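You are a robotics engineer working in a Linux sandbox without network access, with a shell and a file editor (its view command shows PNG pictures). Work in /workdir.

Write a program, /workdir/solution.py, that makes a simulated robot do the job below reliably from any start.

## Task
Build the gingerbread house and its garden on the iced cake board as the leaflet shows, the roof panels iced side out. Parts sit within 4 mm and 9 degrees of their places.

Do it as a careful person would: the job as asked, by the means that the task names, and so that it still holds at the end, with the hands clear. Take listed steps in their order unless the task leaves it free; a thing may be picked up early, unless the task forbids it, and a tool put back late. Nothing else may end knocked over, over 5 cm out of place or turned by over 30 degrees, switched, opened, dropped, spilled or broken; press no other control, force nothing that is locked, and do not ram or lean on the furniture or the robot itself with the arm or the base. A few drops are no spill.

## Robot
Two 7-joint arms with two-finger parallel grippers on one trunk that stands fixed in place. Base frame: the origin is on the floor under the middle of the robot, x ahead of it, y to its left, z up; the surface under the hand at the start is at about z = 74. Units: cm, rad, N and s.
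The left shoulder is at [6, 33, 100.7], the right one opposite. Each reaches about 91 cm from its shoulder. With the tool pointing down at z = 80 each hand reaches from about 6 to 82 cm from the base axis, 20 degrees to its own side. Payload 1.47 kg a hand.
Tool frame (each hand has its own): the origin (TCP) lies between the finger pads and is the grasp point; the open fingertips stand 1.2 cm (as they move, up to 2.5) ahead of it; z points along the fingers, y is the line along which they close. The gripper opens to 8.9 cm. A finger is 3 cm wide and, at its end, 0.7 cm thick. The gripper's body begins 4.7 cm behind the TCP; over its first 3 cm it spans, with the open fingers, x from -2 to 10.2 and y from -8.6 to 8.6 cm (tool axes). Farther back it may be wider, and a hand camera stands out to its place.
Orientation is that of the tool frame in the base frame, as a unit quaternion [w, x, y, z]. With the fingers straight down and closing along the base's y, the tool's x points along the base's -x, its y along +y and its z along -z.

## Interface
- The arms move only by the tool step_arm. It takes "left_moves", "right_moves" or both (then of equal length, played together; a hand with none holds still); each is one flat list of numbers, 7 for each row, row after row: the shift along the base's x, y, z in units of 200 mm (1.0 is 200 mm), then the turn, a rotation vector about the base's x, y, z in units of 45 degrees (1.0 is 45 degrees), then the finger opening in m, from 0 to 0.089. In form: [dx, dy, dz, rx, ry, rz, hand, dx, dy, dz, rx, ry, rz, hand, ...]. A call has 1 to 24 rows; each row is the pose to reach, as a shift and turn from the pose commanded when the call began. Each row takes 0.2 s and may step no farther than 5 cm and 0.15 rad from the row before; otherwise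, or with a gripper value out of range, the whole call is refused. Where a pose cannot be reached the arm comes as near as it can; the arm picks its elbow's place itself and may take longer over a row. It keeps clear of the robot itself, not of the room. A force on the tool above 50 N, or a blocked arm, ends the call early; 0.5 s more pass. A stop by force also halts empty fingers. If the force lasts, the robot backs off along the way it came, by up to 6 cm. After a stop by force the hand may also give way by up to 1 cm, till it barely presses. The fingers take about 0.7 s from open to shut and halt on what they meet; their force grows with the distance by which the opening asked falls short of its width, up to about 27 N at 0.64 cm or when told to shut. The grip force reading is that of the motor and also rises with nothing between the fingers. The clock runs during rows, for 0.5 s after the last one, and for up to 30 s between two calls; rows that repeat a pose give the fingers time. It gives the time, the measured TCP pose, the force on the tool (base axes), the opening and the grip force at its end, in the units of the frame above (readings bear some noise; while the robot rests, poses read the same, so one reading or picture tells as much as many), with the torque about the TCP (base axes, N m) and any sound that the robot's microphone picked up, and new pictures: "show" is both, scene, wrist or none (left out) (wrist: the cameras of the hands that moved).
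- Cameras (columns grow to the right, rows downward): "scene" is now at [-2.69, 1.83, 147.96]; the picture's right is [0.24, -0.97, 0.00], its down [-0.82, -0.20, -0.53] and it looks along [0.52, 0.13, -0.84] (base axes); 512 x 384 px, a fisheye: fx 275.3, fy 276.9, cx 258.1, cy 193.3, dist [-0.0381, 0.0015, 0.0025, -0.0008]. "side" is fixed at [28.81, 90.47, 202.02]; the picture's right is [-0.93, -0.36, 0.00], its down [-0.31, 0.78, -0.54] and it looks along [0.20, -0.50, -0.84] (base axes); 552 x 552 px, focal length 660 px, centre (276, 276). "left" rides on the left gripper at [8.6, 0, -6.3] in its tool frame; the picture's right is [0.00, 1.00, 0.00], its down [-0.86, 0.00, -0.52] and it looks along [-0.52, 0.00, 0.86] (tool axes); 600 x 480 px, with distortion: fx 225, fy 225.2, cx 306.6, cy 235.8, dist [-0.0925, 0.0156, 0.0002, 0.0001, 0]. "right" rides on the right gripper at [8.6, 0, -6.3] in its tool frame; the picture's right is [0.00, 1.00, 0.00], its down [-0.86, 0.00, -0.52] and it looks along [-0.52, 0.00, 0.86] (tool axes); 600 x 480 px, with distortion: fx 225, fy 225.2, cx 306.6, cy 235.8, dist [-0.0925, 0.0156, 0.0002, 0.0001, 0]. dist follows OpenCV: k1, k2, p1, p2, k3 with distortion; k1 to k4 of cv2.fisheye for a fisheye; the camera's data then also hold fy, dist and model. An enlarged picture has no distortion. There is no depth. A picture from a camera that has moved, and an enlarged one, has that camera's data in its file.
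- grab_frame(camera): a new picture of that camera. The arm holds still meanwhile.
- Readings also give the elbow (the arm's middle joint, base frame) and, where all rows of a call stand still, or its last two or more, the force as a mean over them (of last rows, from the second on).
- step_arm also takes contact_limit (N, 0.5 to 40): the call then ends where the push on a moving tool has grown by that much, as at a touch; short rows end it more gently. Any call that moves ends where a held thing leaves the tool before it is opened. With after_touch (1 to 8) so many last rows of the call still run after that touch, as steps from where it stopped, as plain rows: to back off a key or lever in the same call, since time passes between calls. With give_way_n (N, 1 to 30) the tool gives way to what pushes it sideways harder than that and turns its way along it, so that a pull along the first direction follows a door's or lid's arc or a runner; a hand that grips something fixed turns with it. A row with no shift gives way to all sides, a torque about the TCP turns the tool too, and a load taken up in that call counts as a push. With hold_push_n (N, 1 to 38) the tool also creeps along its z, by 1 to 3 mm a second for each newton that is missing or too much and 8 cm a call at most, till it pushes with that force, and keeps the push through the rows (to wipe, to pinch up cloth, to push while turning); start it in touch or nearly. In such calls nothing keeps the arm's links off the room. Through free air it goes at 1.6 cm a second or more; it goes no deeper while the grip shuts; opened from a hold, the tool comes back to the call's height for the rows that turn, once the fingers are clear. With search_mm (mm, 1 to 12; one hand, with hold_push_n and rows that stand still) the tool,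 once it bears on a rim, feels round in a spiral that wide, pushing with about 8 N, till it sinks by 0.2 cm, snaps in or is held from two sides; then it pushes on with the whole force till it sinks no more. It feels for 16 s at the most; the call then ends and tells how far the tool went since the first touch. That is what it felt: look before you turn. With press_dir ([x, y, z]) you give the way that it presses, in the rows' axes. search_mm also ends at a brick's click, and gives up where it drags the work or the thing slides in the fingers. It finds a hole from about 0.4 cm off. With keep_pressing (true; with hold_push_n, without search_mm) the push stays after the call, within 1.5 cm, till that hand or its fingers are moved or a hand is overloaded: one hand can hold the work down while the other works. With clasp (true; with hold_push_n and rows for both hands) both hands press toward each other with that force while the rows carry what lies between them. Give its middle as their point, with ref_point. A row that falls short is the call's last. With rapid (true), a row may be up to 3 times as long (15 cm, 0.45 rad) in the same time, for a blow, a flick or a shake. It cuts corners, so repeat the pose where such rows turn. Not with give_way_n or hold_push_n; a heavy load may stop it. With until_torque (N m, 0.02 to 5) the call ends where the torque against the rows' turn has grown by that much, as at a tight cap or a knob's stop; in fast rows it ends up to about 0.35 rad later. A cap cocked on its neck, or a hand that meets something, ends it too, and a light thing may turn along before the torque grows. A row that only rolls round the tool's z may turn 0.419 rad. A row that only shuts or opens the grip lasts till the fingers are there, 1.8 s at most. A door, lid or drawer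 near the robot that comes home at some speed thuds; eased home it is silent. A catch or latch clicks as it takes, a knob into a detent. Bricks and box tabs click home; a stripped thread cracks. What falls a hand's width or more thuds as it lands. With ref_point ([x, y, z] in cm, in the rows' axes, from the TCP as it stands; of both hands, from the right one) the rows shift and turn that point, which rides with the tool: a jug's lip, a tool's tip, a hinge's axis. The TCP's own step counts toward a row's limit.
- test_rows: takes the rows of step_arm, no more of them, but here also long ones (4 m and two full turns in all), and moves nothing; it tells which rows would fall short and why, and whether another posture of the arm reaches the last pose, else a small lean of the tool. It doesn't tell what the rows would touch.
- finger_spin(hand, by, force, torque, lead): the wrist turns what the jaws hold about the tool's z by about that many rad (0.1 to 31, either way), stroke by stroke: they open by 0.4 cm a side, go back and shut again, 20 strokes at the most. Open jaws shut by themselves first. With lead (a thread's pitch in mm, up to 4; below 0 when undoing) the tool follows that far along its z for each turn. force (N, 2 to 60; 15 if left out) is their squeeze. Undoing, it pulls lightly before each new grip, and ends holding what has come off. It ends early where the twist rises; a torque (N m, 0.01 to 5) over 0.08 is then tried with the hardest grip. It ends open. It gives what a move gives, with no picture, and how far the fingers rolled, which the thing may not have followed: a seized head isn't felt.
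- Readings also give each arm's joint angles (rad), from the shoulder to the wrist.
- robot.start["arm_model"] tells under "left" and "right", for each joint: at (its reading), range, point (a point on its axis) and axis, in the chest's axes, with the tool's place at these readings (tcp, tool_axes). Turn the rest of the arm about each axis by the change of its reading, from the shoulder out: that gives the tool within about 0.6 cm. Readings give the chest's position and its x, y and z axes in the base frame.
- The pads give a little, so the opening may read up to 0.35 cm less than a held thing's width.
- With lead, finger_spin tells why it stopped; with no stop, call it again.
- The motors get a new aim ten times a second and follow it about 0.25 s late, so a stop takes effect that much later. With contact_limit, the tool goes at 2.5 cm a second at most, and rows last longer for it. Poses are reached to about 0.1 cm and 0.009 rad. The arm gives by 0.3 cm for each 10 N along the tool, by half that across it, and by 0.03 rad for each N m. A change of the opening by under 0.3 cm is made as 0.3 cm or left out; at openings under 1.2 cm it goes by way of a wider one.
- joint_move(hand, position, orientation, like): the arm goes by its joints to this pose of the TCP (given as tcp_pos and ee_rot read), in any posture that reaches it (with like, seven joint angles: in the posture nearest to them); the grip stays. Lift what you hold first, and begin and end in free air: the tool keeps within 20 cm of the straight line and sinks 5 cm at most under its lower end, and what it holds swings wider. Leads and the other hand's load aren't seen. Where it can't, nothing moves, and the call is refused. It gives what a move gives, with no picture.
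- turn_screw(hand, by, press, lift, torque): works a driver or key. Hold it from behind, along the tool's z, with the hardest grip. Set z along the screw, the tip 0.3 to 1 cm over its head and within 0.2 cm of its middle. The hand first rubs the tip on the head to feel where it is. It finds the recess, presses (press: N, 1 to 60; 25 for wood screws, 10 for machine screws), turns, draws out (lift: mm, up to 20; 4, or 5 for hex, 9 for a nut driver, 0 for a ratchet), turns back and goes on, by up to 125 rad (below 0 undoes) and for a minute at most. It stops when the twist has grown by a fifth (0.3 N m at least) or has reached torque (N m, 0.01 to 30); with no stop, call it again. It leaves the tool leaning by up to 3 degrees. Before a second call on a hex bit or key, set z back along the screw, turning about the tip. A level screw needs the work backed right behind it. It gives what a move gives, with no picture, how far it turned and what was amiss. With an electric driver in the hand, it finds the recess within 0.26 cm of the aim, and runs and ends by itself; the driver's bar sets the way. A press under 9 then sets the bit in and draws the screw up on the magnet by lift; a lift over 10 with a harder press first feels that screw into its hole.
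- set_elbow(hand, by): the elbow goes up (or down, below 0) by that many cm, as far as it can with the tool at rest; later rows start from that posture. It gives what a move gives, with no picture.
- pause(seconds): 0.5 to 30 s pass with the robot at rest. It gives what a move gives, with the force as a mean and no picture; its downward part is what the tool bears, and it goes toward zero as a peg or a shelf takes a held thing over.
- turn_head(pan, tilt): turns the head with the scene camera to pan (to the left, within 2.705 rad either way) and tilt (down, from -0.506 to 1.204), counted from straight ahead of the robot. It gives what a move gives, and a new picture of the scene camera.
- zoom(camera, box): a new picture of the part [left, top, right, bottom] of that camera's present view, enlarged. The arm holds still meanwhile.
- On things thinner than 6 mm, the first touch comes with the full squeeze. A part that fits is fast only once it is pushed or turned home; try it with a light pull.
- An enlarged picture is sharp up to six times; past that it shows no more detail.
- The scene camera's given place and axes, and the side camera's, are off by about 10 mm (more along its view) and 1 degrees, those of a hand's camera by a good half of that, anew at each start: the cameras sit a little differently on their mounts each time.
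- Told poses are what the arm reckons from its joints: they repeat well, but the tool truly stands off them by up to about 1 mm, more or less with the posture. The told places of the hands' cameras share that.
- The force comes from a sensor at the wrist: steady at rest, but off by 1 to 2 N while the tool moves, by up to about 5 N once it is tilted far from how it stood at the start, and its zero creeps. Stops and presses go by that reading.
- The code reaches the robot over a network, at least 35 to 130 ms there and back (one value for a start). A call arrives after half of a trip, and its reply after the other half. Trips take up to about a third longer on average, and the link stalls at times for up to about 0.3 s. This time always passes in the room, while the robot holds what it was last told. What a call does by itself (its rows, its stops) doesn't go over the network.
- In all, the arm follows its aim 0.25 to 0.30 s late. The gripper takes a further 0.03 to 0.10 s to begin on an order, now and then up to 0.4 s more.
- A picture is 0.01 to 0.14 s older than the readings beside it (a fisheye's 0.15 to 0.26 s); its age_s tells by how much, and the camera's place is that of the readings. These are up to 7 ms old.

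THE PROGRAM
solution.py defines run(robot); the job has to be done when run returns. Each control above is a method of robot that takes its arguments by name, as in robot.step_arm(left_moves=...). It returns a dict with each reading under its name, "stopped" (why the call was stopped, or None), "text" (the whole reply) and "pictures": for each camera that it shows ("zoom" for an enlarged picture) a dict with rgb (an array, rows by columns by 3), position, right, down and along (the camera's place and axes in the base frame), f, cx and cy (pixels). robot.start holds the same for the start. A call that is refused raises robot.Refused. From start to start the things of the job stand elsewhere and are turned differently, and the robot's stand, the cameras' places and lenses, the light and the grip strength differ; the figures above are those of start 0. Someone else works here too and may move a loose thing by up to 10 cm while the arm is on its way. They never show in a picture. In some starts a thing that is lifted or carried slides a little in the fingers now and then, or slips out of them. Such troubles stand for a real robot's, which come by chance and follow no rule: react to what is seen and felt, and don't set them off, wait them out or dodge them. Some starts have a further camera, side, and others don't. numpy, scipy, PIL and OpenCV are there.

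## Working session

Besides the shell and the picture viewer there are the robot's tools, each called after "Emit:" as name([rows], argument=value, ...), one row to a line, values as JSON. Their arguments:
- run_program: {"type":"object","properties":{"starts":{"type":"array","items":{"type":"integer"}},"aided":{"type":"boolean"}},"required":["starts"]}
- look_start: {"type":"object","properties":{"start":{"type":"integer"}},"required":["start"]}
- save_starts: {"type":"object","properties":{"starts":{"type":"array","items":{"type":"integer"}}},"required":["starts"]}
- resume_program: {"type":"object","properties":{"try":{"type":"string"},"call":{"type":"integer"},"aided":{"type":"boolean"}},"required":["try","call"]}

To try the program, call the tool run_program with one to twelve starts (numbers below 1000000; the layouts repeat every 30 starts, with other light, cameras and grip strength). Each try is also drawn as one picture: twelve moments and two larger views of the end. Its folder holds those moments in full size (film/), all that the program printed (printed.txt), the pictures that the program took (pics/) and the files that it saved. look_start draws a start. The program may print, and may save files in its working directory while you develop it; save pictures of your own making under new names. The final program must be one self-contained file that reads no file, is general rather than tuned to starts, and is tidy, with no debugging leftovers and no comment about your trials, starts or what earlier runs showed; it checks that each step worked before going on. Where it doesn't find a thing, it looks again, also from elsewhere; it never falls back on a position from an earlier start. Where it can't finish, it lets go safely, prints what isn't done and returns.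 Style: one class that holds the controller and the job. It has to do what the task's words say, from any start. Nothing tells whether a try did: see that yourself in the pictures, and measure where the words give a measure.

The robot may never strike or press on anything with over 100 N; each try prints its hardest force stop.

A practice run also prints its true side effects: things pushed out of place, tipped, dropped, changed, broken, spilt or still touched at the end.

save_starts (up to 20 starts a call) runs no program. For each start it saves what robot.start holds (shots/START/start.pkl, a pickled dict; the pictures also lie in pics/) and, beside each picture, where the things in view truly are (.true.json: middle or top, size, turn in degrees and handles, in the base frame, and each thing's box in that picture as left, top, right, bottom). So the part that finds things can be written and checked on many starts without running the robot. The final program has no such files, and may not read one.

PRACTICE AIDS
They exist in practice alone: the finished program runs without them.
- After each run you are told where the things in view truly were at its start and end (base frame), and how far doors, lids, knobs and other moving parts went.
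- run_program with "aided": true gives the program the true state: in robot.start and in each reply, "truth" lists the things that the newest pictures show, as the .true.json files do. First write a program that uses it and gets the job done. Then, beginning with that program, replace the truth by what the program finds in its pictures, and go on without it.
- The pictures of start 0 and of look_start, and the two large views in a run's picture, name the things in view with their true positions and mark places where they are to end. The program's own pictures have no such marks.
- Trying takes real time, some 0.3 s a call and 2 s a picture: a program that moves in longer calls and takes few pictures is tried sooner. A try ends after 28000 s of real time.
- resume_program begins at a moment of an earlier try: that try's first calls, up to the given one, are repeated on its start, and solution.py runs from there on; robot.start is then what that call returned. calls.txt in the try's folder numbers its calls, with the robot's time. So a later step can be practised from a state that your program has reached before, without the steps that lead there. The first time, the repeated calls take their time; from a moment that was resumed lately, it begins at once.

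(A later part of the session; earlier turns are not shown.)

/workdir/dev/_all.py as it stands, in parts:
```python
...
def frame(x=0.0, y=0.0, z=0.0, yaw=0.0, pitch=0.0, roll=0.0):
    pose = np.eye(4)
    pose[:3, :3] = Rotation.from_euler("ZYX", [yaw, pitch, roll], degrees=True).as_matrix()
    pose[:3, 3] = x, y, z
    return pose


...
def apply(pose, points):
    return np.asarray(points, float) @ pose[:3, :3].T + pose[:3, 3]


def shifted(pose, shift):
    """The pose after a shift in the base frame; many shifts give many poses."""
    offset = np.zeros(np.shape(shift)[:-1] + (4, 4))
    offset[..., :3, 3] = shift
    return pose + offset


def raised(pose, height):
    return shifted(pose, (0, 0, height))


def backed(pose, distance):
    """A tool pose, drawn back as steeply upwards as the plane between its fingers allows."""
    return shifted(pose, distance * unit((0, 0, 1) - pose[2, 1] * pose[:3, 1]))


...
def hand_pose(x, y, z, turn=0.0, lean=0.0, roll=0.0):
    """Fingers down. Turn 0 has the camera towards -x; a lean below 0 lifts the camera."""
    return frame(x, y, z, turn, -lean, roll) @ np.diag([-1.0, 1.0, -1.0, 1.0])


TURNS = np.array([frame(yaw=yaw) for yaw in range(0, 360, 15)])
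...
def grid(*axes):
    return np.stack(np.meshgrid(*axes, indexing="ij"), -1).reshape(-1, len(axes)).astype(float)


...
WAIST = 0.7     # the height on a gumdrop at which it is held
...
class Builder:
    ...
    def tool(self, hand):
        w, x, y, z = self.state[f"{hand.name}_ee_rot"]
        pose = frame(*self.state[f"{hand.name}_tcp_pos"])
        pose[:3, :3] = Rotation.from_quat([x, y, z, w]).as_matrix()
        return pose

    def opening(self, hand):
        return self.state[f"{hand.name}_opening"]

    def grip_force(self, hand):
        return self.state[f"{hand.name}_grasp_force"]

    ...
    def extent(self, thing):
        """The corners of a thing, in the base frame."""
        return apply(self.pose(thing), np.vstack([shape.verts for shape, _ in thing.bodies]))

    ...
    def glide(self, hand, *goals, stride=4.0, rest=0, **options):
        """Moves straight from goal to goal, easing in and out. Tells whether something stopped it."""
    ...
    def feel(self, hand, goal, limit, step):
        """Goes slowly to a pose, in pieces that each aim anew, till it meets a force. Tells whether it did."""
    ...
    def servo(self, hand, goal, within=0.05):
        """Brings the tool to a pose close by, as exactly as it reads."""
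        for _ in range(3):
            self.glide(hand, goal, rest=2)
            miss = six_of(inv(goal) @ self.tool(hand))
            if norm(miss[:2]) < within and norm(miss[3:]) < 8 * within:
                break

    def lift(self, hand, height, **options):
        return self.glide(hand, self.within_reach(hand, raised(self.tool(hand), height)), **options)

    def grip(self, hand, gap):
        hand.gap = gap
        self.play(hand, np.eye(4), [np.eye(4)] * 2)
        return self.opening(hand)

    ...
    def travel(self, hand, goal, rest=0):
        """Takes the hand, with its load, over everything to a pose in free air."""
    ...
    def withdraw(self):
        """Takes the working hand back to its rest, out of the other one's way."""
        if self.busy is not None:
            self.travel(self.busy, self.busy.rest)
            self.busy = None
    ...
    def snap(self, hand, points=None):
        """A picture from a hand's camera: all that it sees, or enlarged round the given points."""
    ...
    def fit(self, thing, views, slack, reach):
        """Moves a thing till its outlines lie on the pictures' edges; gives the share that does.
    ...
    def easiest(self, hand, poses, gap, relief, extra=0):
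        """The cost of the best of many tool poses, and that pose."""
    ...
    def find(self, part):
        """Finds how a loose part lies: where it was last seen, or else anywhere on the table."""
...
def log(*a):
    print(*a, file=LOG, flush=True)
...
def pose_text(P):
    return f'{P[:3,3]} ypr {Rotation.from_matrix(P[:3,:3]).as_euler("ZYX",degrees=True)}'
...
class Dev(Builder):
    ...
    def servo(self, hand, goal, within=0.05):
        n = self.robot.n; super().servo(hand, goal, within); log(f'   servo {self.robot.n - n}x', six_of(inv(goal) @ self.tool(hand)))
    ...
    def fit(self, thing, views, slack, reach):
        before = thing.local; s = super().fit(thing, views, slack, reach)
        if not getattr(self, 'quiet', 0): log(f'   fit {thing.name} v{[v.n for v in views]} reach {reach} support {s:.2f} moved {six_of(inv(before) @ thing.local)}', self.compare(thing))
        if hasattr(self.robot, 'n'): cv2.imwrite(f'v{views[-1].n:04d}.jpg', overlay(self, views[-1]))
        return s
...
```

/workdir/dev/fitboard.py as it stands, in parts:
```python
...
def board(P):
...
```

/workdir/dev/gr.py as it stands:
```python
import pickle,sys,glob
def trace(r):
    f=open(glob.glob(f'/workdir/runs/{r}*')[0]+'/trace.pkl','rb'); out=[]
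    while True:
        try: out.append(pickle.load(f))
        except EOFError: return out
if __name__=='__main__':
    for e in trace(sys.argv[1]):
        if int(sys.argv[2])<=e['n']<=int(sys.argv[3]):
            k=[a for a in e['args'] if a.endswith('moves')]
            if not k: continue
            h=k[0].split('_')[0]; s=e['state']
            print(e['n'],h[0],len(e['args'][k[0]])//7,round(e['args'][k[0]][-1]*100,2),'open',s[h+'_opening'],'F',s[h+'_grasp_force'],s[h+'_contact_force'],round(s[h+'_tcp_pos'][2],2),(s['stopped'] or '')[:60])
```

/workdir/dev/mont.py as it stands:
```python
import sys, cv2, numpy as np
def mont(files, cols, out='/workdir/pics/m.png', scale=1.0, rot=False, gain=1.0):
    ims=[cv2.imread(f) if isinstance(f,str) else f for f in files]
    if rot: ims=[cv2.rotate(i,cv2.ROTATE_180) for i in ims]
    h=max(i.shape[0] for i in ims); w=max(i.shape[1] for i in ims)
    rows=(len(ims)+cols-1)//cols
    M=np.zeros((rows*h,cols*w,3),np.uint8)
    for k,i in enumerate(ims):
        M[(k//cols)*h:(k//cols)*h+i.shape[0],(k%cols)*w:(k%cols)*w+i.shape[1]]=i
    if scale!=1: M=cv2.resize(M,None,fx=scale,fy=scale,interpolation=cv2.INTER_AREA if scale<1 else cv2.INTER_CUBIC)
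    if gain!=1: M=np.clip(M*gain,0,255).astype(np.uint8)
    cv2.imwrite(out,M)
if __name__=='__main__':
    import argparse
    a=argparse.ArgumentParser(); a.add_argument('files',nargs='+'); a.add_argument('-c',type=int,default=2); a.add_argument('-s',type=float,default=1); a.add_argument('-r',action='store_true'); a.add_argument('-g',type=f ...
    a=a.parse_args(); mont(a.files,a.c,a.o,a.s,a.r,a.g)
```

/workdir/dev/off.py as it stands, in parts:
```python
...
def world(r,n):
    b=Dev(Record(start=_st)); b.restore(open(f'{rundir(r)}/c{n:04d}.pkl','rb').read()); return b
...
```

```bash
cd /workdir/dev; cat fin.py; cat off.py; cat t45.py; ls ../runs | grep ^034; grep -h -E "mount|TROUBLE|fit board" ../runs/034_start10/log.txt | head -60 | cut -c1-190
```

```text
"""fin.py RUNID: front review view of each run of a batch"""
from off import *
import re
ims=[]
for d in sorted(glob.glob(f'/workdir/runs/{sys.argv[1]}_*')):
    r=d.split('/')[-1]; L=open(d+'/log.txt').read(); m=re.findall(r'fit man v\[(\d+, [\d, ]+)\]',L)
    if not m: continue
    vs=[seen(r,int(n)) for n in m[0 if len(sys.argv)>2 else -1].split(',')]
    b,v=min(vs,key=lambda e: unit(inv(e[0].eye(e[1])@e[0].board.local)[:3,3])[1])
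    px=project(v,apply(b.eye(v)@b.board.local,grid((-13,13),(-10,9),(1,9)))); c=px.mean(0); s=np.ptp(px,axis=0).max()*1.0
    k=330/s; im=cv2.warpAffine(v.rgb[:,:,::-1].copy(),np.array([[-k,0,165+k*c[0]],[0,-k,140+k*c[1]]]),(330,280),flags=cv2.INTER_CUBIC)
    cv2.putText(im,r[4:],(5,18),0,0.6,(0,0,255),2); ims.append(im)
mont(ims,5)
import pickle,glob,sys,os,time,json,zlib,types
_src=''.join(open(f).read() for f in sorted(glob.glob('/workdir/src/[a-y]_*.py')))+open('/workdir/src/z_dev.py').read().replace("LOG = open('log.txt', 'w')","import sys; LOG=sys.stdout")
open('/workdir/dev/_all.py','w').write(_src); exec(compile(_src,'/workdir/dev/_all.py','exec'))
from mont import mont
_st=pickle.load(open('/workdir/shots/0/start.pkl','rb'))
def rundir(r): return glob.glob(f'/workdir/runs/{r}*')[0]
def world(r,n):
    b=Dev(Record(start=_st)); b.restore(open(f'{rundir(r)}/c{n:04d}.pkl','rb').read()); return b
def seen(r,n,b=None):
    d=pickle.load(open(f'{rundir(r)}/v{n:04d}.pkl','rb'))
    if b is None: b=Dev(Record(start=_st)); b.restore(d['world'])
    keep=b.state; b.state=pickle.loads(zlib.decompress(d['world']))['state']
    v=b.new_view(getattr(b,d['hand']),d['picture']); v.n=n; v.state=b.state; b.state=keep
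    return b,v
def builder(s): return Dev(Record(start=pickle.load(open(f'/workdir/shots/{s}/start.pkl','rb'))))
from gr import *
import re,numpy as np
from scipy.spatial.transform import Rotation as R
for d in sorted(glob.glob(f'/workdir/runs/{sys.argv[1]}_*')):
    r=d.split('/')[-1]; T=trace(r); out=[]
    for i,e in enumerate(T):
        k=[a for a in e['args'] if a.endswith('moves')]
        if k and abs(e['args'][k[0]][-1]-0.0235)<1e-5:
            h=k[0].split('_')[0]; s=T[i+1]['state']; w,x,y,z=s[h+'_ee_rot']; M=R.from_quat([x,y,z,w]).as_matrix()
            lean=np.degrees(np.arccos(-M[2,2])); tip=s[h+'_tcp_pos'][2]+2.5*M[2,2]-1.5*abs(M[2,0])
            n=sum(1 for q in T[i+1:i+9] if k[0] in q['args'] and len(q['args'][k[0]])==14 and q['args'][k[0]][-1]<0.0165)
            out.append(f"{lean:.0f}°z{(tip-74)%1:.2f}:{s[h+'_opening']:.2f}/{s[h+'_grasp_force']:.1f}"+('!' if s['stopped'] else '')+(f'x{n}' if n>1 else ''))
    print(r[-2:],' '.join(out[:7]))
034_start10
034_start11
034_start12
034_start13
034_start14
034_start15
034_start16
034_start17
034_start18
034_start19
034_start30
034_start37
   fit board v[6] reach 2.0 support 0.83 moved [ 0.12 -0.16  0.22  0.14  0.19  0.41]  true-belief [ 0.27  0.07 -0.22] yaw 0.6 tilt 0
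   fit board v[6] reach 2.0 support 0.35 moved [-0.11  0.46  0.24  0.38 -0.13 -3.45]  true-belief [-0.25  8.86 -0.3 ] yaw 0.4 tilt 0
   fit board v[15] reach 0.6 support 0.16 moved [ 0.08 -0.37 -0.05 -0.47  0.37  1.6 ]  true-belief [0.19 0.43 0.05] yaw -1.0 tilt 0
   fit board v[15] reach 2.0 support 0.91 moved [-0.96  0.65  0.79 -0.37  0.36 -0.43]  true-belief [ 1.23 -0.58 -0.79] yaw 1.0 tilt 0
   mount left 1 [-0.01 -0.62  0.32  0.33  0.17  0.33] 1.0  true-belief [ 1.15 -0.66  0.  ] yaw 1.0 tilt 0
   fit board v[18] reach 0.6 support 0.22 moved [-0.27  0.06  0.52 -0.1  -0.07  0.23]  true-belief [ 1.42 -0.72 -0.53] yaw 0.8 tilt 0
   fit board v[18] reach 2.0 support 0.39 moved [ 0.78  0.1   0.68  0.42 -0.1   0.25]  true-belief [ 0.37 -0.76 -0.68] yaw 0.8 tilt 0
   fit board v[18] reach 2.0 support 0.98 moved [ 0.   -0.08  0.68  0.47 -0.11  0.23]  true-belief [-0.8  -0.76 -0.67] yaw 0.8 tilt 0
   fit board v[18] reach 2.0 support 0.08 moved [ 0.82  0.3   2.96 -1.15  0.16  0.14]  true-belief [-0.02  0.59 -2.95] yaw 0.9 tilt 0
   mount left 2 [ 1.14 -0.49  2.39  0.47  1.24 -0.24] 17.4  true-belief [-0.16  0.69  0.  ] yaw -0.1 tilt 0
   fit board v[20] reach 0.6 support 0.86 moved [-1.03 -0.45 -0.55 -0.09  0.26  0.06]  true-belief [0.86 1.14 0.56] yaw -0.1 tilt 0
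   mount left 3 [ 1.11 -0.39  2.05  0.52  1.07 -0.14] 24.6  true-belief [0.16 0.64 0.  ] yaw 0.1 tilt 0
   fit board v[24] reach 0.6 support 0.25 moved [ 0.42  0.19 -0.75 -0.36  0.19 -0.13]  true-belief [-0.27  0.45  0.75] yaw 0.2 tilt 0
   fit board v[24] reach 2.0 support 0.26 moved [ 0.42  0.15 -0.74 -1.03  0.65 -0.06]  true-belief [-0.28  0.46  0.75] yaw 0.1 tilt 0
   fit board v[24] reach 2.0 support 0.06 moved [-0.69  0.29  0.84  0.09  0.04  2.92]  true-belief [48.59 -2.55 -0.8 ] yaw -29.9 tilt 0
   fit board v[24] reach 2.0 support 0.09 moved [-0.1  -0.13 -1.04  2.16  2.45  0.2 ]  true-belief [-1.25  6.98  0.73] yaw -83.3 tilt 0
   fit board v[27] reach 0.6 support 0.23 moved [ 0.04  0.4  -0.04  0.45  0.02  0.42]  true-belief [0.12 0.26 0.03] yaw -0.4 tilt 0
   fit board v[27] reach 2.0 support 0.26 moved [-0.4   0.72  0.21  0.45  0.97  0.49]  true-belief [ 0.54 -0.07 -0.2 ] yaw -0.4 tilt 0
   fit board v[27] reach 2.0 support 0.04 moved [-0.77  1.09  0.66  0.02  0.02  2.37]  true-belief [36.57  4.55 -0.65] yaw -13.4 tilt 0
   fit board v[27] reach 2.0 support 0.23 moved [-0.19  0.48  0.46  0.8   2.24 -1.45]  true-belief [ 0.57 -0.57 -0.42] yaw -1.6 tilt 0
TROUBLE the left camera's views of the board do not agree
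   fit board v[34] reach 2.0 support 0.80 moved [ 0.1  -0.16  0.26 -0.07  0.28  0.37]  true-belief [ 0.29  0.08 -0.26] yaw 0.6 tilt 0
   fit board v[40] reach 2.0 support 0.28 moved [-0.5  -0.24 -0.91 -0.09 -0.   -3.21]  true-belief [-0.08  8.6   0.93] yaw 0.2 tilt 0
   fit board v[43] reach 0.6 support 0.37 moved [ 0.56 -0.4  -0.39  0.01  0.27  0.36]  true-belief [-0.28  0.48  0.38] yaw 0.3 tilt 0
   fit board v[43] reach 2.0 support 0.91 moved [ 0.67 -0.77 -0.62  0.14  0.03  0.62]  true-belief [-0.37  0.85  0.62] yaw 0.0 tilt 0
   mount left 1 [-0.   -0.61  0.31  0.36  0.16  0.32] 1.0  true-belief [ 1.14 -0.64  0.  ] yaw 1.0 tilt 0
   fit board v[46] reach 0.6 support 0.22 moved [-0.25  0.07  0.55 -0.1  -0.07  0.23]  true-belief [ 1.38 -0.72 -0.56] yaw 0.8 tilt 0
   fit board v[46] reach 2.0 support 0.39 moved [ 0.8   0.12  0.7   0.4  -0.15  0.27]  true-belief [ 0.33 -0.76 -0.69] yaw 0.8 tilt 0
   fit board v[46] reach 2.0 support 0.98 moved [ 0.04 -0.09  0.7   0.44 -0.16  0.24]  true-belief [-0.84 -0.76 -0.69] yaw 0.8 tilt 0
   fit board v[46] reach 2.0 support 0.08 moved [ 0.71  0.16  2.81 -0.39  1.86 -0.91]  true-belief [ 0.13  0.71 -2.8 ] yaw 1.9 tilt 0
   mount left 2 [ 1.13 -0.76  2.23 -0.4   1.24 -0.19] 16.4  true-belief [-0.18  0.67  0.  ] yaw -0.1 tilt 0
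   fit board v[48] reach 0.6 support 0.87 moved [-0.99 -0.43 -0.51 -0.2   0.78 -0.45]  true-belief [0.78 1.1  0.52] yaw 0.4 tilt 0
   mount left 3 [ 1.16 -0.61  1.92 -0.19  0.85  0.15] 23.2  true-belief [0.12 0.63 0.  ] yaw 0.5 tilt 0
   fit board v[52] reach 0.6 support 0.24 moved [ 0.37  0.11 -0.71 -0.21  0.33  0.49]  true-belief [-0.26  0.51  0.71] yaw -0.0 tilt 0
   fit board v[52] reach 2.0 support 0.26 moved [ 0.37  0.09 -0.72 -0.58  0.8   0.57]  true-belief [-0.27  0.52  0.72] yaw -0.1 tilt 0
   fit board v[52] reach 2.0 support 0.06 moved [-0.52  0.95  0.76  0.43  0.04  3.18]  true-belief [49.05 -2.68 -0.71] yaw -30.2 tilt 0
   fit board v[52] reach 2.0 support 0.09 moved [-0.13 -0.06 -1.    2.55  1.88  0.34]  true-belief [-1.19  6.92  0.65] yaw -83.4 tilt 0
   fit board v[55] reach 0.6 support 0.34 moved [ 0.9  -0.07 -0.61  0.24 -0.07 -0.08]  true-belief [-0.78  0.7   0.6 ] yaw 0.6 tilt 0
   fit board v[55] reach 2.0 support 0.24 moved [ 0.64  0.83 -0.38 -0.9   2.78  1.1 ]  true-belief [-0.59 -0.22  0.35] yaw -0.6 tilt 0
   fit board v[55] reach 2.0 support 0.03 moved [-0.3  -0.11  0.21  0.02  0.02  0.19]  true-belief [42.13  4.91 -0.2 ] yaw -15.2 tilt 0
   fit board v[55] reach 2.0 support 0.15 moved [-0.17 -0.32 -0.06  0.22 -0.11 -4.19]  true-belief [-0.47 10.37  0.02] yaw 89.2 tilt 0
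TROUBLE the left camera's views of the board do not agree
   fit board v[62] reach 2.0 support 0.85 moved [ 0.13 -0.2   0.24 -0.06  0.13  0.39]  true-belief [ 0.26  0.11 -0.24] yaw 0.6 tilt 0
   fit board v[68] reach 2.0 support 0.29 moved [-0.27 -0.48 -0.72 -0.19 -0.04 -3.35]  true-belief [-0.35  8.82  0.75] yaw 0.3 tilt 0
   fit board v[71] reach 0.6 support 0.33 moved [0.29 0.17 0.08 0.64 0.18 0.22]  true-belief [-0.03 -0.05 -0.08] yaw 0.4 tilt 0
   fit board v[71] reach 2.0 support 0.92 moved [ 0.61 -0.69 -0.57 -0.54 -0.17  0.24]  true-belief [-0.35  0.78  0.58] yaw 0.4 tilt 0
   mount left 1 [-0.   -0.62  0.32  0.34  0.17  0.34] 1.0  true-belief [ 1.16 -0.63  0.  ] yaw 1.1 tilt 0
   fit board v[74] reach 0.6 support 0.22 moved [-0.21  0.09  0.54 -0.09 -0.09  0.25]  true-belief [ 1.36 -0.73 -0.54] yaw 0.8 tilt 0
   fit board v[74] reach 2.0 support 0.40 moved [ 0.84  0.14  0.68  0.41 -0.12  0.27]  true-belief [ 0.31 -0.77 -0.68] yaw 0.8 tilt 0
   fit board v[74] reach 2.0 support 0.98 moved [ 0.05 -0.08  0.69  0.44 -0.13  0.22]  true-belief [-0.85 -0.77 -0.68] yaw 0.8 tilt 0
   fit board v[74] reach 2.0 support 0.08 moved [ 0.77  0.28  2.98 -1.02  0.38  0.02]  true-belief [ 0.03  0.61 -2.97] yaw 1.0 tilt 0
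   mount left 2 [ 1.19 -0.53  2.39  0.37  1.22 -0.22] 17.5  true-belief [-0.19  0.72  0.  ] yaw -0.0 tilt 0
   fit board v[76] reach 0.6 support 0.87 moved [-1.05 -0.46 -0.54 -0.11  0.3   0.01]  true-belief [0.85 1.17 0.55] yaw -0.0 tilt 0
   mount left 3 [ 1.16 -0.42  2.05  0.43  1.02 -0.09] 24.8  true-belief [0.13 0.67 0.  ] yaw 0.1 tilt 0
   fit board v[80] reach 0.6 support 0.24 moved [ 0.4   0.2  -0.78 -0.27  0.24 -0.03]  true-belief [-0.27  0.46  0.78] yaw 0.2 tilt 0
   fit board v[80] reach 2.0 support 0.24 moved [ 0.4   0.17 -0.78 -0.96  0.65  0.03]  true-belief [-0.29  0.47  0.79] yaw 0.1 tilt 0
   fit board v[80] reach 2.0 support 0.05 moved [-0.41  0.59  0.28  0.01 -0.44  1.99]  true-belief [48.34 -2.05 -0.64] yaw -29.0 tilt 0
   fit board v[80] reach 2.0 support 0.09 moved [-0.13 -0.03 -1.04  2.08  2.15  0.  ]  true-belief [-1.24  6.87  0.75] yaw -83.0 tilt 0
   fit board v[83] reach 0.6 support 0.34 moved [ 0.99 -0.   -0.64  0.11  0.2   0.  ]  true-belief [-0.86  0.67  0.64] yaw 0.1 tilt 0
   fit board v[83] reach 2.0 support 0.24 moved [ 0.46  0.8  -0.21  0.49  2.35  1.29]  true-belief [-0.39 -0.12  0.2 ] yaw -1.2 tilt 0
```

```bash
cd /workdir/dev; python fin.py 034
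```

```text
(no output)
```

View /workdir/pics/m.png

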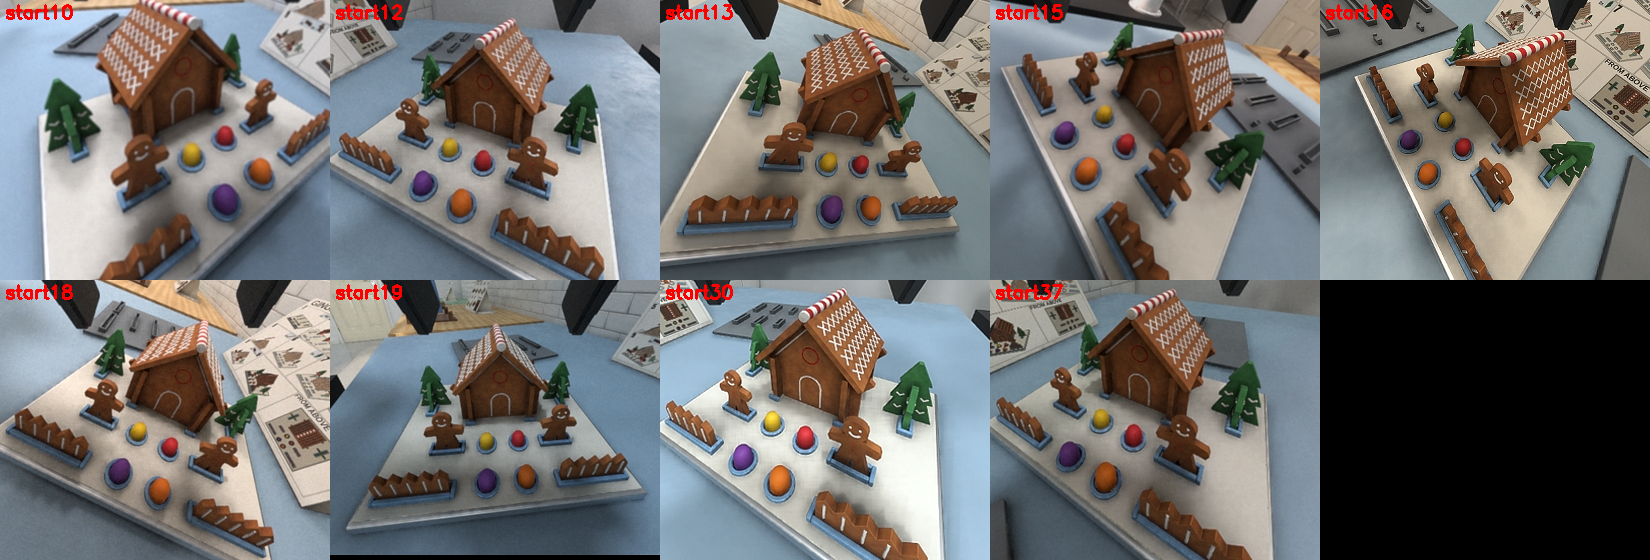

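```bash
cd /workdir/runs; grep -E "^==|TROUBLE|ferry|plan|layout" 034_start11/log.txt | tail -32 | cut -c1-200
```

```text
   ferry 0.0 right 3.0 [0.  0.  2.6] ypr [-90.  -0. 180.] [ 42. -11.  74.] ypr [-150.   -0.    0.]
TROUBLE no way to bring the red gumdrop to its place
== #713 t=1894 cpu=214 real=2660 trouble
   layout []
   ferry 0.0 right 3.0 [0.  0.  2.6] ypr [-30.   0. 180.] [ 42. -11.  74.] ypr [150.  -0.   0.]
   ferry 0.0 right 3.0 [ 0.  -0.   2.6] ypr [ -15.    0. -180.] [ 58. -11.  74.] ypr [-45.  -0.  -0.]
   ferry 0.0 right 3.0 [ 0.  -0.   2.6] ypr [-90.   0. 180.] [ 42. -11.  74.] ypr [-150.   -0.   -0.]
   ferry 0.0 right 3.0 [ 0.  -0.   2.6] ypr [  15.    0. -180.] [ 42. -11.  74.] ypr [105.  -0.  -0.]
TROUBLE no way to bring the red gumdrop to its place
== #791 t=2112 cpu=238 real=2897 trouble
   layout []
   ferry 0.0 right 3.0 [0.  0.  2.6] ypr [ 15.   0. 180.] [ 44. -21.  74.] ypr [-105.   -0.    0.]
   ferry 0.0 right 3.0 [0.  0.  2.6] ypr [-90.  -0. 180.] [ 42. -11.  74.] ypr [-150.   -0.    0.]
   ferry 0.0 right 3.0 [ 0.  -0.   2.6] ypr [-45.   0. 180.] [ 42. -11.  74.] ypr [165.  -0.  -0.]
   ferry 0.0 right 3.0 [0.  0.  2.6] ypr [-45.   0. 180.] [ 42. -11.  74.] ypr [165.  -0.   0.]
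TROUBLE no way to bring the red gumdrop to its place
== #870 t=2341 cpu=261 real=3184 trouble
   layout []
   ferry 0.0 right 3.0 [ 0.  -0.   2.6] ypr [-45.   0. 180.] [ 42. -11.  74.] ypr [165.  -0.  -0.]
   ferry 0.0 right 3.0 [ 0.  -0.   2.6] ypr [  15.    0. -180.] [ 58. -11.  74.] ypr [-75.  -0.  -0.]
   ferry 0.0 right 3.0 [ 0.  -0.   2.6] ypr [-90.   0. 180.] [ 42. -11.  74.] ypr [-150.   -0.   -0.]
   ferry 0.0 right 3.0 [0.  0.  2.6] ypr [-45.  -0. 180.] [ 42. -11.  74.] ypr [165.  -0.   0.]
TROUBLE no way to bring the red gumdrop to its place
== #950 t=2568 cpu=287 real=3461 trouble
   layout []
   ferry 0.0 right 3.0 [ 0.  -0.   2.6] ypr [  15.    0. -180.] [ 44. -21.  74.] ypr [-105.   -0.   -0.]
   ferry 0.0 right 3.0 [0.  0.  2.6] ypr [-90.  -0. 180.] [ 40. -43.  74.] ypr [135.  -0.   0.]
   ferry 0.0 right 3.0 [ 0.  -0.   2.6] ypr [-75.   0. 180.] [ 44. -21.  74.] ypr [135.  -0.  -0.]
   ferry 0.0 right 3.0 [-0.   0.   2.6] ypr [ -90.   -0. -180.] [ 42. -11.  74.] ypr [-150.    0.    0.]
TROUBLE no way to bring the red gumdrop to its place
== #1030 t=2792 cpu=308 real=3696 trouble
== #1056 t=2846 cpu=312 real=3776 end
```

```bash
cd /workdir/dev; for s in 10 11 12 13 14 15 16 17 18 19 30 37; do echo -n "$s: "; grep -A400 "put tree top" ../runs/034_start$s/log.txt | grep -E "^   plan" | awk '{printf "%s %s | ", $2, $3}' | cut -c1-150; echo; done; grep -E "^==" ../runs/034_start11/log.txt | sed -n '12,18p'
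cat > t50.py <<'E'
from off import *
r=sys.argv[1]; b=world(r,int(sys.argv[2])); print(pose_text(b.board.local))
for g in b.parts:
    if not g.soft: continue
    relief=b.relief(g); pt=(b.board.local@g.place)[:3,3]
    print(g.name, pt)
    for hand in b.hands:
        row=[]
        for lean in range(-42,43,6):
            best=(np.inf,)
            for offset in (0,-.55,.55,-1.1,1.1):
                L=np.radians(lean); depth=((WAIST-0.32)-1.5*abs(np.sin(L))+offset*np.sin(L))/np.cos(L)
                if depth<0.1: continue
                goals=shifted(TURNS@hand_pose(0,0,WAIST,0,lean)@frame(-offset,0,depth-2.5),pt)
                c,_=b.easiest(hand,goals,2.6,relief)
                best=min(best,(c,offset))
            row.append(f'{lean}:{best[0]:.1f}')
        print('  ',hand.name,' '.join(row))
E
python t50.py 034_start11 713
```

```text
10: 0.6 right | 4.6 right | 4.6 right | 0.9 left | 1.1 right | 3.4 right | 3.3 right | 4.4 right | 4.3 right | 5.1 right | 

11: 0.9 right | 10.4 right | 

12: 1.1 right | 5.4 left | 8.1 left | 3.0 left | 1.1 right | 4.4 right | 3.2 right | 4.2 right | 4.2 right | 

13: 1.0 right | 4.9 left | 7.5 right | 1.3 right | 1.1 right | 3.2 right | 3.3 right | 4.3 right | 4.3 right | 

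14: 0.6 right | 8.8 right | 

15: 1.3 right | 4.9 left | 4.6 left | 0.5 right | 1.4 right | 3.2 right | 3.4 right | 4.4 right | 4.3 right | 

16: 1.2 right | 9.6 right | 11.3 right | 1.5 right | 12.4 right | 3.2 right | 3.8 right | 4.2 right | 5.3 right | 

17: 1.0 right | 6.9 right | 6.9 right | 7.0 right | 6.9 right | 7.0 right | 6.9 right | 7.0 right | 6.8 right | 

18: 2.7 right | 13.1 right | 11.5 right | 0.7 right | 1.4 right | 3.1 right | 3.2 right | 4.2 right | 4.2 right | 

19: 6.2 right | 4.9 left | 12.5 right | 3.3 left | 3.1 right | 3.3 right | 3.2 right | 4.2 right | 4.4 right | 

30: 0.6 right | 4.9 left | 4.6 left | 0.9 right | 1.1 right | 4.4 right | 3.1 right | 6.8 right | 4.2 right | 

37: 1.4 right | 8.3 right | 13.1 left | 2.5 left | 5.7 left | 4.5 right | 3.2 right | 4.3 right | 4.2 right | 

== #299 t=752 cpu=93 real=1143 put tree foot
== #321 t=804 cpu=96 real=1228 put tree top
== #343 t=858 cpu=99 real=1313 put tree top
== #399 t=994 cpu=116 real=1492 put yellow gumdrop
== #478 t=1217 cpu=139 real=1768 trouble
== #557 t=1438 cpu=162 real=2039 trouble
== #635 t=1666 cpu=189 real=2354 trouble
[43.7   8.74 74.  ] ypr [-80.29   0.     0.  ]
yellow gumdrop [39.11 10.08 75.4 ]
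   left -42:inf -36:inf -30:inf -24:inf -18:inf -12:inf -6:inf 0:inf 6:inf 12:inf 18:inf 24:7.9 30:inf 36:inf 42:inf
   right -42:inf -36:inf -30:inf -24:inf -18:inf -12:inf -6:inf 0:inf 6:inf 12:inf 18:inf 24:9.7 30:6.8 36:inf 42:inf
red gumdrop [39.82  5.94 75.4 ]
   left -42:inf -36:inf -30:inf -24:inf -18:inf -12:inf -6:inf 0:inf 6:inf 12:inf 18:inf 24:inf 30:inf 36:inf 42:inf
   right -42:inf -36:inf -30:inf -24:inf -18:inf -12:inf -6:inf 0:inf 6:inf 12:inf 18:inf 24:inf 30:inf 36:inf 42:inf
purple gumdrop [34.57  9.31 75.4 ]
   left -42:6.3 -36:5.0 -30:3.9 -24:2.9 -18:2.7 -12:1.6 -6:0.2 0:0.2 6:0.3 12:1.6 18:2.7 24:1.9 30:2.2 36:2.3 42:2.6
   right -42:12.6 -36:5.5 -30:2.8 -24:1.1 -18:1.1 -12:1.6 -6:0.1 0:0.2 6:0.6 12:1.0 18:1.1 24:0.9 30:2.0 36:4.1 42:5.4
orange gumdrop [35.28  5.17 75.4 ]
   left -42:4.9 -36:3.6 -30:2.7 -24:1.9 -18:1.9 -12:0.4 -6:0.0 0:0.0 6:0.2 12:0.5 18:1.4 24:0.5 30:0.5 36:0.5 42:1.1
   right -42:4.7 -36:2.5 -30:1.1 -24:0.6 -18:0.9 -12:0.3 -6:0.0 0:0.0 6:0.0 12:0.3 18:0.9 24:0.1 30:0.1 36:0.9 42:3.3
```

```bash
cd /workdir/runs/034_start14; ls | grep -v -E "^[vc][0-9]+\.(pkl|jpg)"; cat printed.txt; grep -E "^==" log.txt | cut -c1-80 | head -24; cd ../../dev; cat gr.py; cat s4.py; cat build.py
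```

```text
calls.txt
film
film.png
log.txt
pics
printed.txt
solution.py
trace.pkl
Gave up: the red gumdrop did not come between the fingers.
Not done: red gumdrop, purple gumdrop, orange gumdrop, fence, fence, man, man.
== #45 t=142 cpu=39 real=269 surveyed
== #72 t=204 cpu=45 real=358 arranged
== #92 t=251 cpu=48 real=420 put wall
== #111 t=294 cpu=50 real=472 put wall
== #135 t=347 cpu=53 real=549 put gable
== #153 t=393 cpu=55 real=611 trouble
== #215 t=571 cpu=87 real=862 put gable
== #241 t=635 cpu=94 real=958 put roof panel
== #266 t=694 cpu=102 real=1044 put roof panel
== #289 t=747 cpu=110 real=1106 put candy stick
== #309 t=798 cpu=113 real=1186 put tree foot
== #328 t=841 cpu=116 real=1257 put tree foot
== #349 t=892 cpu=119 real=1336 put tree top
== #371 t=946 cpu=122 real=1414 put tree top
== #431 t=1097 cpu=136 real=1618 put yellow gumdrop
== #456 t=1161 cpu=141 real=1686 trouble
== #477 t=1210 cpu=149 real=1745 trouble
== #498 t=1256 cpu=157 real=1801 trouble
== #519 t=1304 cpu=165 real=1857 trouble
== #541 t=1354 cpu=172 real=1918 trouble
== #562 t=1402 cpu=180 real=1981 trouble
== #583 t=1450 cpu=187 real=2040 trouble
== #604 t=1497 cpu=195 real=2098 trouble
== #630 t=1555 cpu=199 real=2196 end
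import pickle,sys,glob
def trace(r):
    f=open(glob.glob(f'/workdir/runs/{r}*')[0]+'/trace.pkl','rb'); out=[]
    while True:
        try: out.append(pickle.load(f))
        except EOFError: return out
if __name__=='__main__':
    for e in trace(sys.argv[1]):
        if int(sys.argv[2])<=e['n']<=int(sys.argv[3]):
            k=[a for a in e['args'] if a.endswith('moves')]
            if not k: continue
            h=k[0].split('_')[0]; s=e['state']
            print(e['n'],h[0],len(e['args'][k[0]])//7,round(e['args'][k[0]][-1]*100,2),'open',s[h+'_opening'],'F',s[h+'_grasp_force'],s[h+'_contact_force'],round(s[h+'_tcp_pos'][2],2),(s['stopped'] or '')[:60])
def rel(b):
    T=b.state['truth']; g=lambda k: np.array([t['centre'] for t in T if k in t['name']])
    ref=np.vstack([g('tree'),g('wall'),g('gable')]).mean(0); ax=b.board.local[:3,1]
    return np.r_[(g('roof')-ref)@ax,(g('candy')-ref)@ax]
def script(b):
    b.quiet=1
    b.review(); log('REL',rel(b))
    for i,d in ((6,0.9),(4,-0.8),(5,0.7),(6,-1.2),(4,0.7),(5,-0.8)):
        p=b.parts[i]; keep=p.place; p.place=p.place@frame(x=d)
        b.push(p,-d); p.place=keep; b.snap(b.busy); log('REL spoiled',p.name,(keep[:3,0]*d)[1],rel(b))
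        b.attach(p,b.board,b.board.local@keep@frame(x=d))
        try: b.centre(p)
        except Trouble as t: log('TROUBLE',t)
        log('REL centred',rel(b))
        b.attach(p,b.board,b.board.local@keep); p.loose=False
    b.build(); log('REL end',rel(b))
"""build.py SCRIPTFILE [RUN CALL] -> solution.py with the dev harness"""
import sys,glob
src=''.join(open(f).read() for f in sorted(glob.glob('/workdir/src/[a-y]_*.py')))
if sys.argv[1]=='final': out=src
else:
    out=src+open('/workdir/src/z_dev.py').read()+f"\nRESUME={(sys.argv[2],int(sys.argv[3])) if len(sys.argv)>2 else None!r}\n"+open(sys.argv[1]).read()
compile(out,'solution.py','exec'); open('/workdir/solution.py','w').write(out)
```

```bash
cd /workdir/dev; python gr.py 034_start14 395 432
```

```text
395 r 14 6.0 open 5.99 F 0.1 [-0.4, 0.7, -0.3] 80.68 
398 r 19 6.0 open 5.99 F 0.0 [0.7, -0.9, -0.7] 82.76 
401 r 24 3.0 open 3.0 F 0.0 [-0.1, -0.1, -0.6] 83.66 
402 r 21 3.0 open 3.0 F 0.0 [-0.9, 0.5, 0.0] 84.26 
404 r 4 3.0 open 3.0 F 0.1 [-0.8, 0.4, -0.2] 81.75 
405 r 14 3.0 open 3.0 F 0.1 [-0.9, 0.7, -0.1] 77.23 
406 r 2 2.35 open 2.27 F 0.0 [-0.7, 0.6, 0.0] 77.24 
407 r 2 1.6 open 1.68 F 1.7 [-1.0, 0.6, -0.1] 77.24 
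408 r 2 2.0 open 1.96 F 0.1 [-1.0, 0.2, 0.2] 77.24 
409 r 2 1.56 open 2.52 F 0.1 [-0.6, 0.4, -0.2] 77.24 
410 r 2 1.96 open 1.99 F 0.0 [-0.7, 0.8, -0.1] 77.24 
411 r 2 1.52 open 1.57 F 2.1 [-0.7, 0.7, 0.0] 77.23 
412 r 2 1.92 open 1.96 F 0.1 [-0.7, 0.4, 0.1] 77.24 
413 r 2 1.48 open 1.57 F 2.7 [-1.0, 0.4, -0.2] 77.23 
414 r 5 1.48 open 1.57 F 3.3 [-1.1, 0.4, -0.5] 79.18 
416 r 24 1.48 open 1.57 F 2.0 [-0.8, 0.5, -0.3] 93.18 
417 r 24 1.48 open 1.57 F 2.3 [-0.4, -0.4, -1.4] 93.18 
418 r 23 1.48 open 1.57 F 1.9 [0.2, -0.6, -1.6] 85.6 
421 r 17 1.48 open 1.57 F 2.6 [-0.2, -0.7, -1.5] 80.08 
422 r 4 1.48 open 1.57 F 2.1 [-0.2, -0.9, -1.4] 79.28 
423 r 3 1.48 open 1.57 F 2.3 [-0.1, -0.7, -1.5] 79.28 
424 r 3 1.48 open 1.57 F 2.5 [-0.2, -0.7, -1.9] 79.39 
425 r 3 1.48 open 1.57 F 2.0 [-0.3, -0.7, -1.7] 79.29 
426 r 6 1.48 open 1.57 F 2.1 [0.8, -1.0, 1.1] 78.74 
427 r 2 2.75 open 2.77 F 0.0 [-0.2, -0.5, -1.5] 78.61 
428 r 10 2.75 open 2.77 F 0.1 [-0.2, -0.5, -1.8] 81.79 
429 r 5 2.75 open 2.77 F 0.0 [0.0, -0.8, -1.5] 85.29 
```

```bash
cd /workdir/dev; cat > s4.py <<'E'
def script(b):
    b.quiet=1
    for g in b.parts:
        if g.soft: log(g.name, pose_text(b.pose(g)))
    g=min((p for p in b.parts if p.soft and 'yellow' not in p.name), key=lambda p: norm(b.pose(p)[:3,3]-(48,-15,74)))
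    g.loose=True; b.find(g); hand=b.right
    def pose_for(lean,offset,zc,facing):
        L=np.radians(lean); depth=(WAIST-zc-1.5*abs(np.sin(L))+offset*np.sin(L))/np.cos(L)
        return shifted(facing@hand_pose(0,0,0,0,lean)@frame(-offset,0,depth-2.5),apply(b.pose(g),(0,0,WAIST)))
    relief=b.relief(g)
    costs=[sum(b.easiest(hand,pose_for(l,0,0.2,f),3.0,relief)[0] for l in (0,20,36)) for f in TURNS]
    facing=TURNS[np.argmin(costs)]; log(g.name,min(costs))
    hand.gap=3.0
    cfg=[(0,0,.32),(0,0,.7),(0,0,1.0),(0,1.1,.32),(0,1.3,.32),(0,-1.1,.32),(0,-1.3,.32),
         (20,0,.1),(20,.55,.1),(20,.55,.32),(20,.8,.32),(20,1.1,.32),
         (30,0,.1),(30,.55,.1),(30,.8,.1),(30,1.1,.1),(30,.8,.32),(30,1.1,.32),
         (36,.55,.1),(36,.8,.1),(36,1.1,.1),(36,1.1,.32),(0,0,1.25),(0,1.5,.32)]
    for k,(lean,offset,zc) in enumerate(cfg):
        hand.gap=3.0
        b.travel(hand,backed(pose_for(lean,offset,zc,facing),5),rest=2)
        view=b.snap(hand,np.vstack([b.extent(g)+1.5*w for w in grid((-1,1),(-1,1),(0,))]))
        before=b.pose(g)[:3,3].copy(); s=b.fit(g,[view],(0.5,0.5,0,0,0,0),0.5)
        if s<0.6: b.find(g); hand.gap=3.0; b.travel(hand,backed(pose_for(lean,offset,zc,facing),5),rest=2)
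        pose=pose_for(lean,offset,zc,facing)
        b.servo(hand,backed(pose,2.5),0.08); hit=b.feel(hand,pose,3,0.35)
        err=(b.tool(hand)-pose)[:3,3]
        b.grip(hand,2.3); b.grip(hand,1.6); r1=(b.opening(hand),b.grip_force(hand))
        if lean in (0,30) and offset==1.1: b.snap(hand,b.extent(g))
        log('TRY',(lean,offset,zc),'s',round(s,2),'moved',(b.pose(g)[:3,3]-before)@facing[:3,:3],'hit',hit,err@facing[:3,:3],r1,b.robot.n)
        b.grip(hand,2.8); b.glide(hand,backed(b.tool(hand),4),stride=1.0)
    for lean in (0,20,36,-20):
        hand.gap=3.0
        pose=shifted(pose_for(lean,0,0,facing),3.5*facing[:3,1]+5*facing[:3,0])
        b.travel(hand,raised(pose,4),rest=2); b.servo(hand,raised(pose,0.6)); b.feel(hand,raised(pose,-0.6),2,0.05)
        log('TOUCH',lean,(b.tool(hand)-pose)[2,3],b.state['right_contact_force']); b.lift(hand,4)
    b.withdraw()
E
cd ..; python dev/build.py dev/s4.py 034_start14 371
```

```text
(no output)
```

Emit:
resume_program(try="034_start14", call=371, aided=true)

```text
start 14: the program ran to its end; ended at 1338 s after 228 calls; force stops 0; side effects: none; picture: runs/035_start14/film.png
truly, at the start (base frame, cm): iced cake board middle [62.4, 0.8, 75.0], turned -93.0 degrees; gingerbread wall middle [47.6, 41.3, 78.2], turned -96.0 degrees; gingerbread gable middle [64.8, 33.0, 80.9], turned -96.0 degrees; gingerbread roof panel middle [52.9, 34.3, 79.2], turned -96.0 degrees; tree foot middle [71.0, -26.0, 77.5], turned -90.0 degrees; tree top middle [76.5, -26.0, 78.8], turned -90.0 degrees; gingerbread man middle [65.5, -26.0, 78.1], turned -90.0 degrees; gingerbread fence middle [60.0, -25.5, 76.6], turned -90.0 degrees; gingerbread wall middle [46.3, 28.5, 78.2], turned -96.0 degrees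; gingerbread gable middle [70.3, 32.5, 80.9], turned -96.0 degrees; gingerbread roof panel middle [58.7, 33.7, 79.2], turned -96.0 degrees; tree foot middle [71.0, -36.0, 77.5], turned -90.0 degrees; tree top middle [76.5, -36.0, 78.8], turned -90.0 degrees; gingerbread man middle [65.5, -36.0, 78.1], turned -90.0 degrees; gingerbread fence middle [60.0, -36.5, 76.6], turned -90.0 degrees; candy stick middle [60.3, 23.0, 76.3], turned -6.0 degrees
truly, at the end (base frame, cm): iced cake board middle [48.9, 0.8, 75.0], turned -93.0 degrees; gingerbread wall middle [53.6, 5.1, 78.6], turned 177.0 degrees; gingerbread gable middle [56.9, 0.4, 81.3], turned -92.0 degrees; gingerbread roof panel middle [53.5, 3.8, 84.4], turned 177.0 degrees; tree foot middle [53.9, 11.6, 77.9], turned -3.0 degrees; tree top middle [53.9, 11.6, 79.2], turned -93.0 degrees; gingerbread man middle [61.1, -27.5, 78.1], turned -90.0 degrees; gingerbread fence middle [55.6, -27.0, 76.6], turned -90.0 degrees; gingerbread wall middle [53.2, -3.9, 78.6], turned 177.0 degrees; gingerbread gable middle [49.8, 0.7, 81.3], turned 88.0 degrees; gingerbread roof panel middle [53.3, -2.7, 84.4], turned -3.0 degrees; tree foot middle [52.9, -10.3, 77.9], turned -3.0 degrees; tree top middle [53.0, -10.4, 79.2], turned -93.0 degrees; gingerbread man middle [61.1, -37.5, 78.1], turned -90.0 degrees; gingerbread fence middle [55.6, -38.0, 76.6], turned -90.0 degrees; candy stick middle [53.3, 0.6, 87.8], turned -3.0 degrees
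```

```bash
cd /workdir/runs/035_start14; grep -v servo log.txt | cut -c1-170
```

```text
yellow gumdrop [ 74.12 -49.84  74.  ] ypr [0. 0. 0.]
red gumdrop [80.01 -2.93 74.  ] ypr [0. 0. 0.]
purple gumdrop [ 62.32 -53.3   74.  ] ypr [0. 0. 0.]
orange gumdrop [ 47.47 -20.    75.  ] ypr [0.08 0.   0.  ]
orange gumdrop 0.22668487544172733
TRY (0, 0, 0.32) s 1.0 moved [-0.03  0.04 -0.  ] hit False [-0.02 -0.02  0.03] (1.71, 2.9) 381
TRY (0, 0, 0.7) s 1.0 moved [ 0.04 -0.02 -0.  ] hit False [ 0.04 -0.04  0.01] (1.68, 2.1) 389
TRY (0, 0, 1.0) s 1.0 moved [-0.01 -0.06 -0.  ] hit False [ 0.04 -0.   -0.01] (1.68, 1.8) 397
TRY (0, 1.1, 0.32) s 1.0 moved [-0.02 -0.03  0.  ] hit False [-0.02  0.03  0.04] (1.71, 3.8) 407
TRY (0, 1.3, 0.32) s 1.0 moved [ 0.    0.02 -0.  ] hit False [ 0.04 -0.    0.02] (1.71, 2.8) 415
TRY (0, -1.1, 0.32) s 1.0 moved [ 0.01 -0.05 -0.  ] hit False [ 0.01 -0.   -0.  ] (1.71, 2.7) 423
TRY (0, -1.3, 0.32) s 1.0 moved [ 0.01 -0.04 -0.  ] hit False [ 0.03 -0.02  0.02] (1.71, 3.0) 431
TRY (20, 0, 0.1) s 1.0 moved [ 0.   -0.07 -0.  ] hit False [ 0.03 -0.03  0.01] (1.68, 2.1) 439
TRY (20, 0.55, 0.1) s 1.0 moved [-0.01 -0.01 -0.  ] hit False [ 0.02 -0.06  0.08] (1.68, 3.4) 448
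TRY (20, 0.55, 0.32) s 1.0 moved [-0.02 -0.05 -0.  ] hit False [-0.01  0.01  0.04] (1.68, 2.4) 456
TRY (20, 0.8, 0.32) s 1.0 moved [ 0.03 -0.02 -0.  ] hit False [-0.02 -0.01 -0.  ] (1.68, 3.1) 464
TRY (20, 1.1, 0.32) s 1.0 moved [-0.01 -0.05 -0.  ] hit False [ 0.03 -0.05 -0.03] (1.68, 2.9) 472
TRY (30, 0, 0.1) s 1.0 moved [ 0.02 -0.06 -0.  ] hit False [-0.04  0.06 -0.02] (1.65, 1.7) 481
TRY (30, 0.55, 0.1) s 1.0 moved [-0.02  0.05 -0.  ] hit False [-0.01 -0.    0.04] (1.68, 1.1) 489
TRY (30, 0.8, 0.1) s 1.0 moved [-0.   -0.03 -0.  ] hit False [0.02 0.01 0.08] (1.68, 2.3) 497
TRY (30, 1.1, 0.1) s 1.0 moved [-0.01  0.03 -0.  ] hit False [-0.   -0.01 -0.04] (1.71, 3.3) 506
TRY (30, 0.8, 0.32) s 1.0 moved [ 0.03 -0.05 -0.  ] hit False [-0.01 -0.1   0.05] (1.68, 2.2) 514
TRY (30, 1.1, 0.32) s 1.0 moved [-0.07 -0.11 -0.  ] hit False [ 0.06 -0.    0.01] (1.68, 3.2) 523
TRY (36, 0.55, 0.1) s 1.0 moved [ 0.07 -0.03  0.  ] hit False [ 0.03 -0.04  0.01] (1.68, 2.2) 531
TRY (36, 0.8, 0.1) s 1.0 moved [-0.04 -0.07  0.  ] hit False [ 0.07 -0.03  0.01] (1.68, 2.7) 539
TRY (36, 1.1, 0.1) s 1.0 moved [-0.04 -0.05 -0.  ] hit False [ 0.05 -0.01 -0.  ] (1.71, 3.5) 548
TRY (36, 1.1, 0.32) s 1.0 moved [ 0.07 -0.02  0.  ] hit False [-0.07 -0.    0.01] (1.68, 2.4) 556
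TRY (0, 0, 1.25) s 1.0 moved [-0.07  0.01 -0.  ] hit False [-0.   -0.    0.02] (1.57, 0.1) 564
TRY (0, 1.5, 0.32) s 1.0 moved [ 0.02 -0.01  0.  ] hit False [ 0.07  0.01 -0.02] (1.68, 2.8) 572
   #579 stopped: stopped in row 11 (right hand): the force on the tool changed by as much as was asked; the
TOUCH 0 0.15999886507476901 [-0.2, -0.4, 0.1]
TOUCH 20 -0.602262901878504 [-1.2, 0.0, -0.2]
TOUCH 36 -0.5942214993013124 [-1.3, 0.2, -0.5]
   #597 stopped: stopped in row 15 (right hand): the force on the tool changed by as much as was asked; the
TOUCH -20 -0.04226290187851589 [0.4, -0.9, -0.1]
== #599 t=1338 cpu=32 real=1585 end
```

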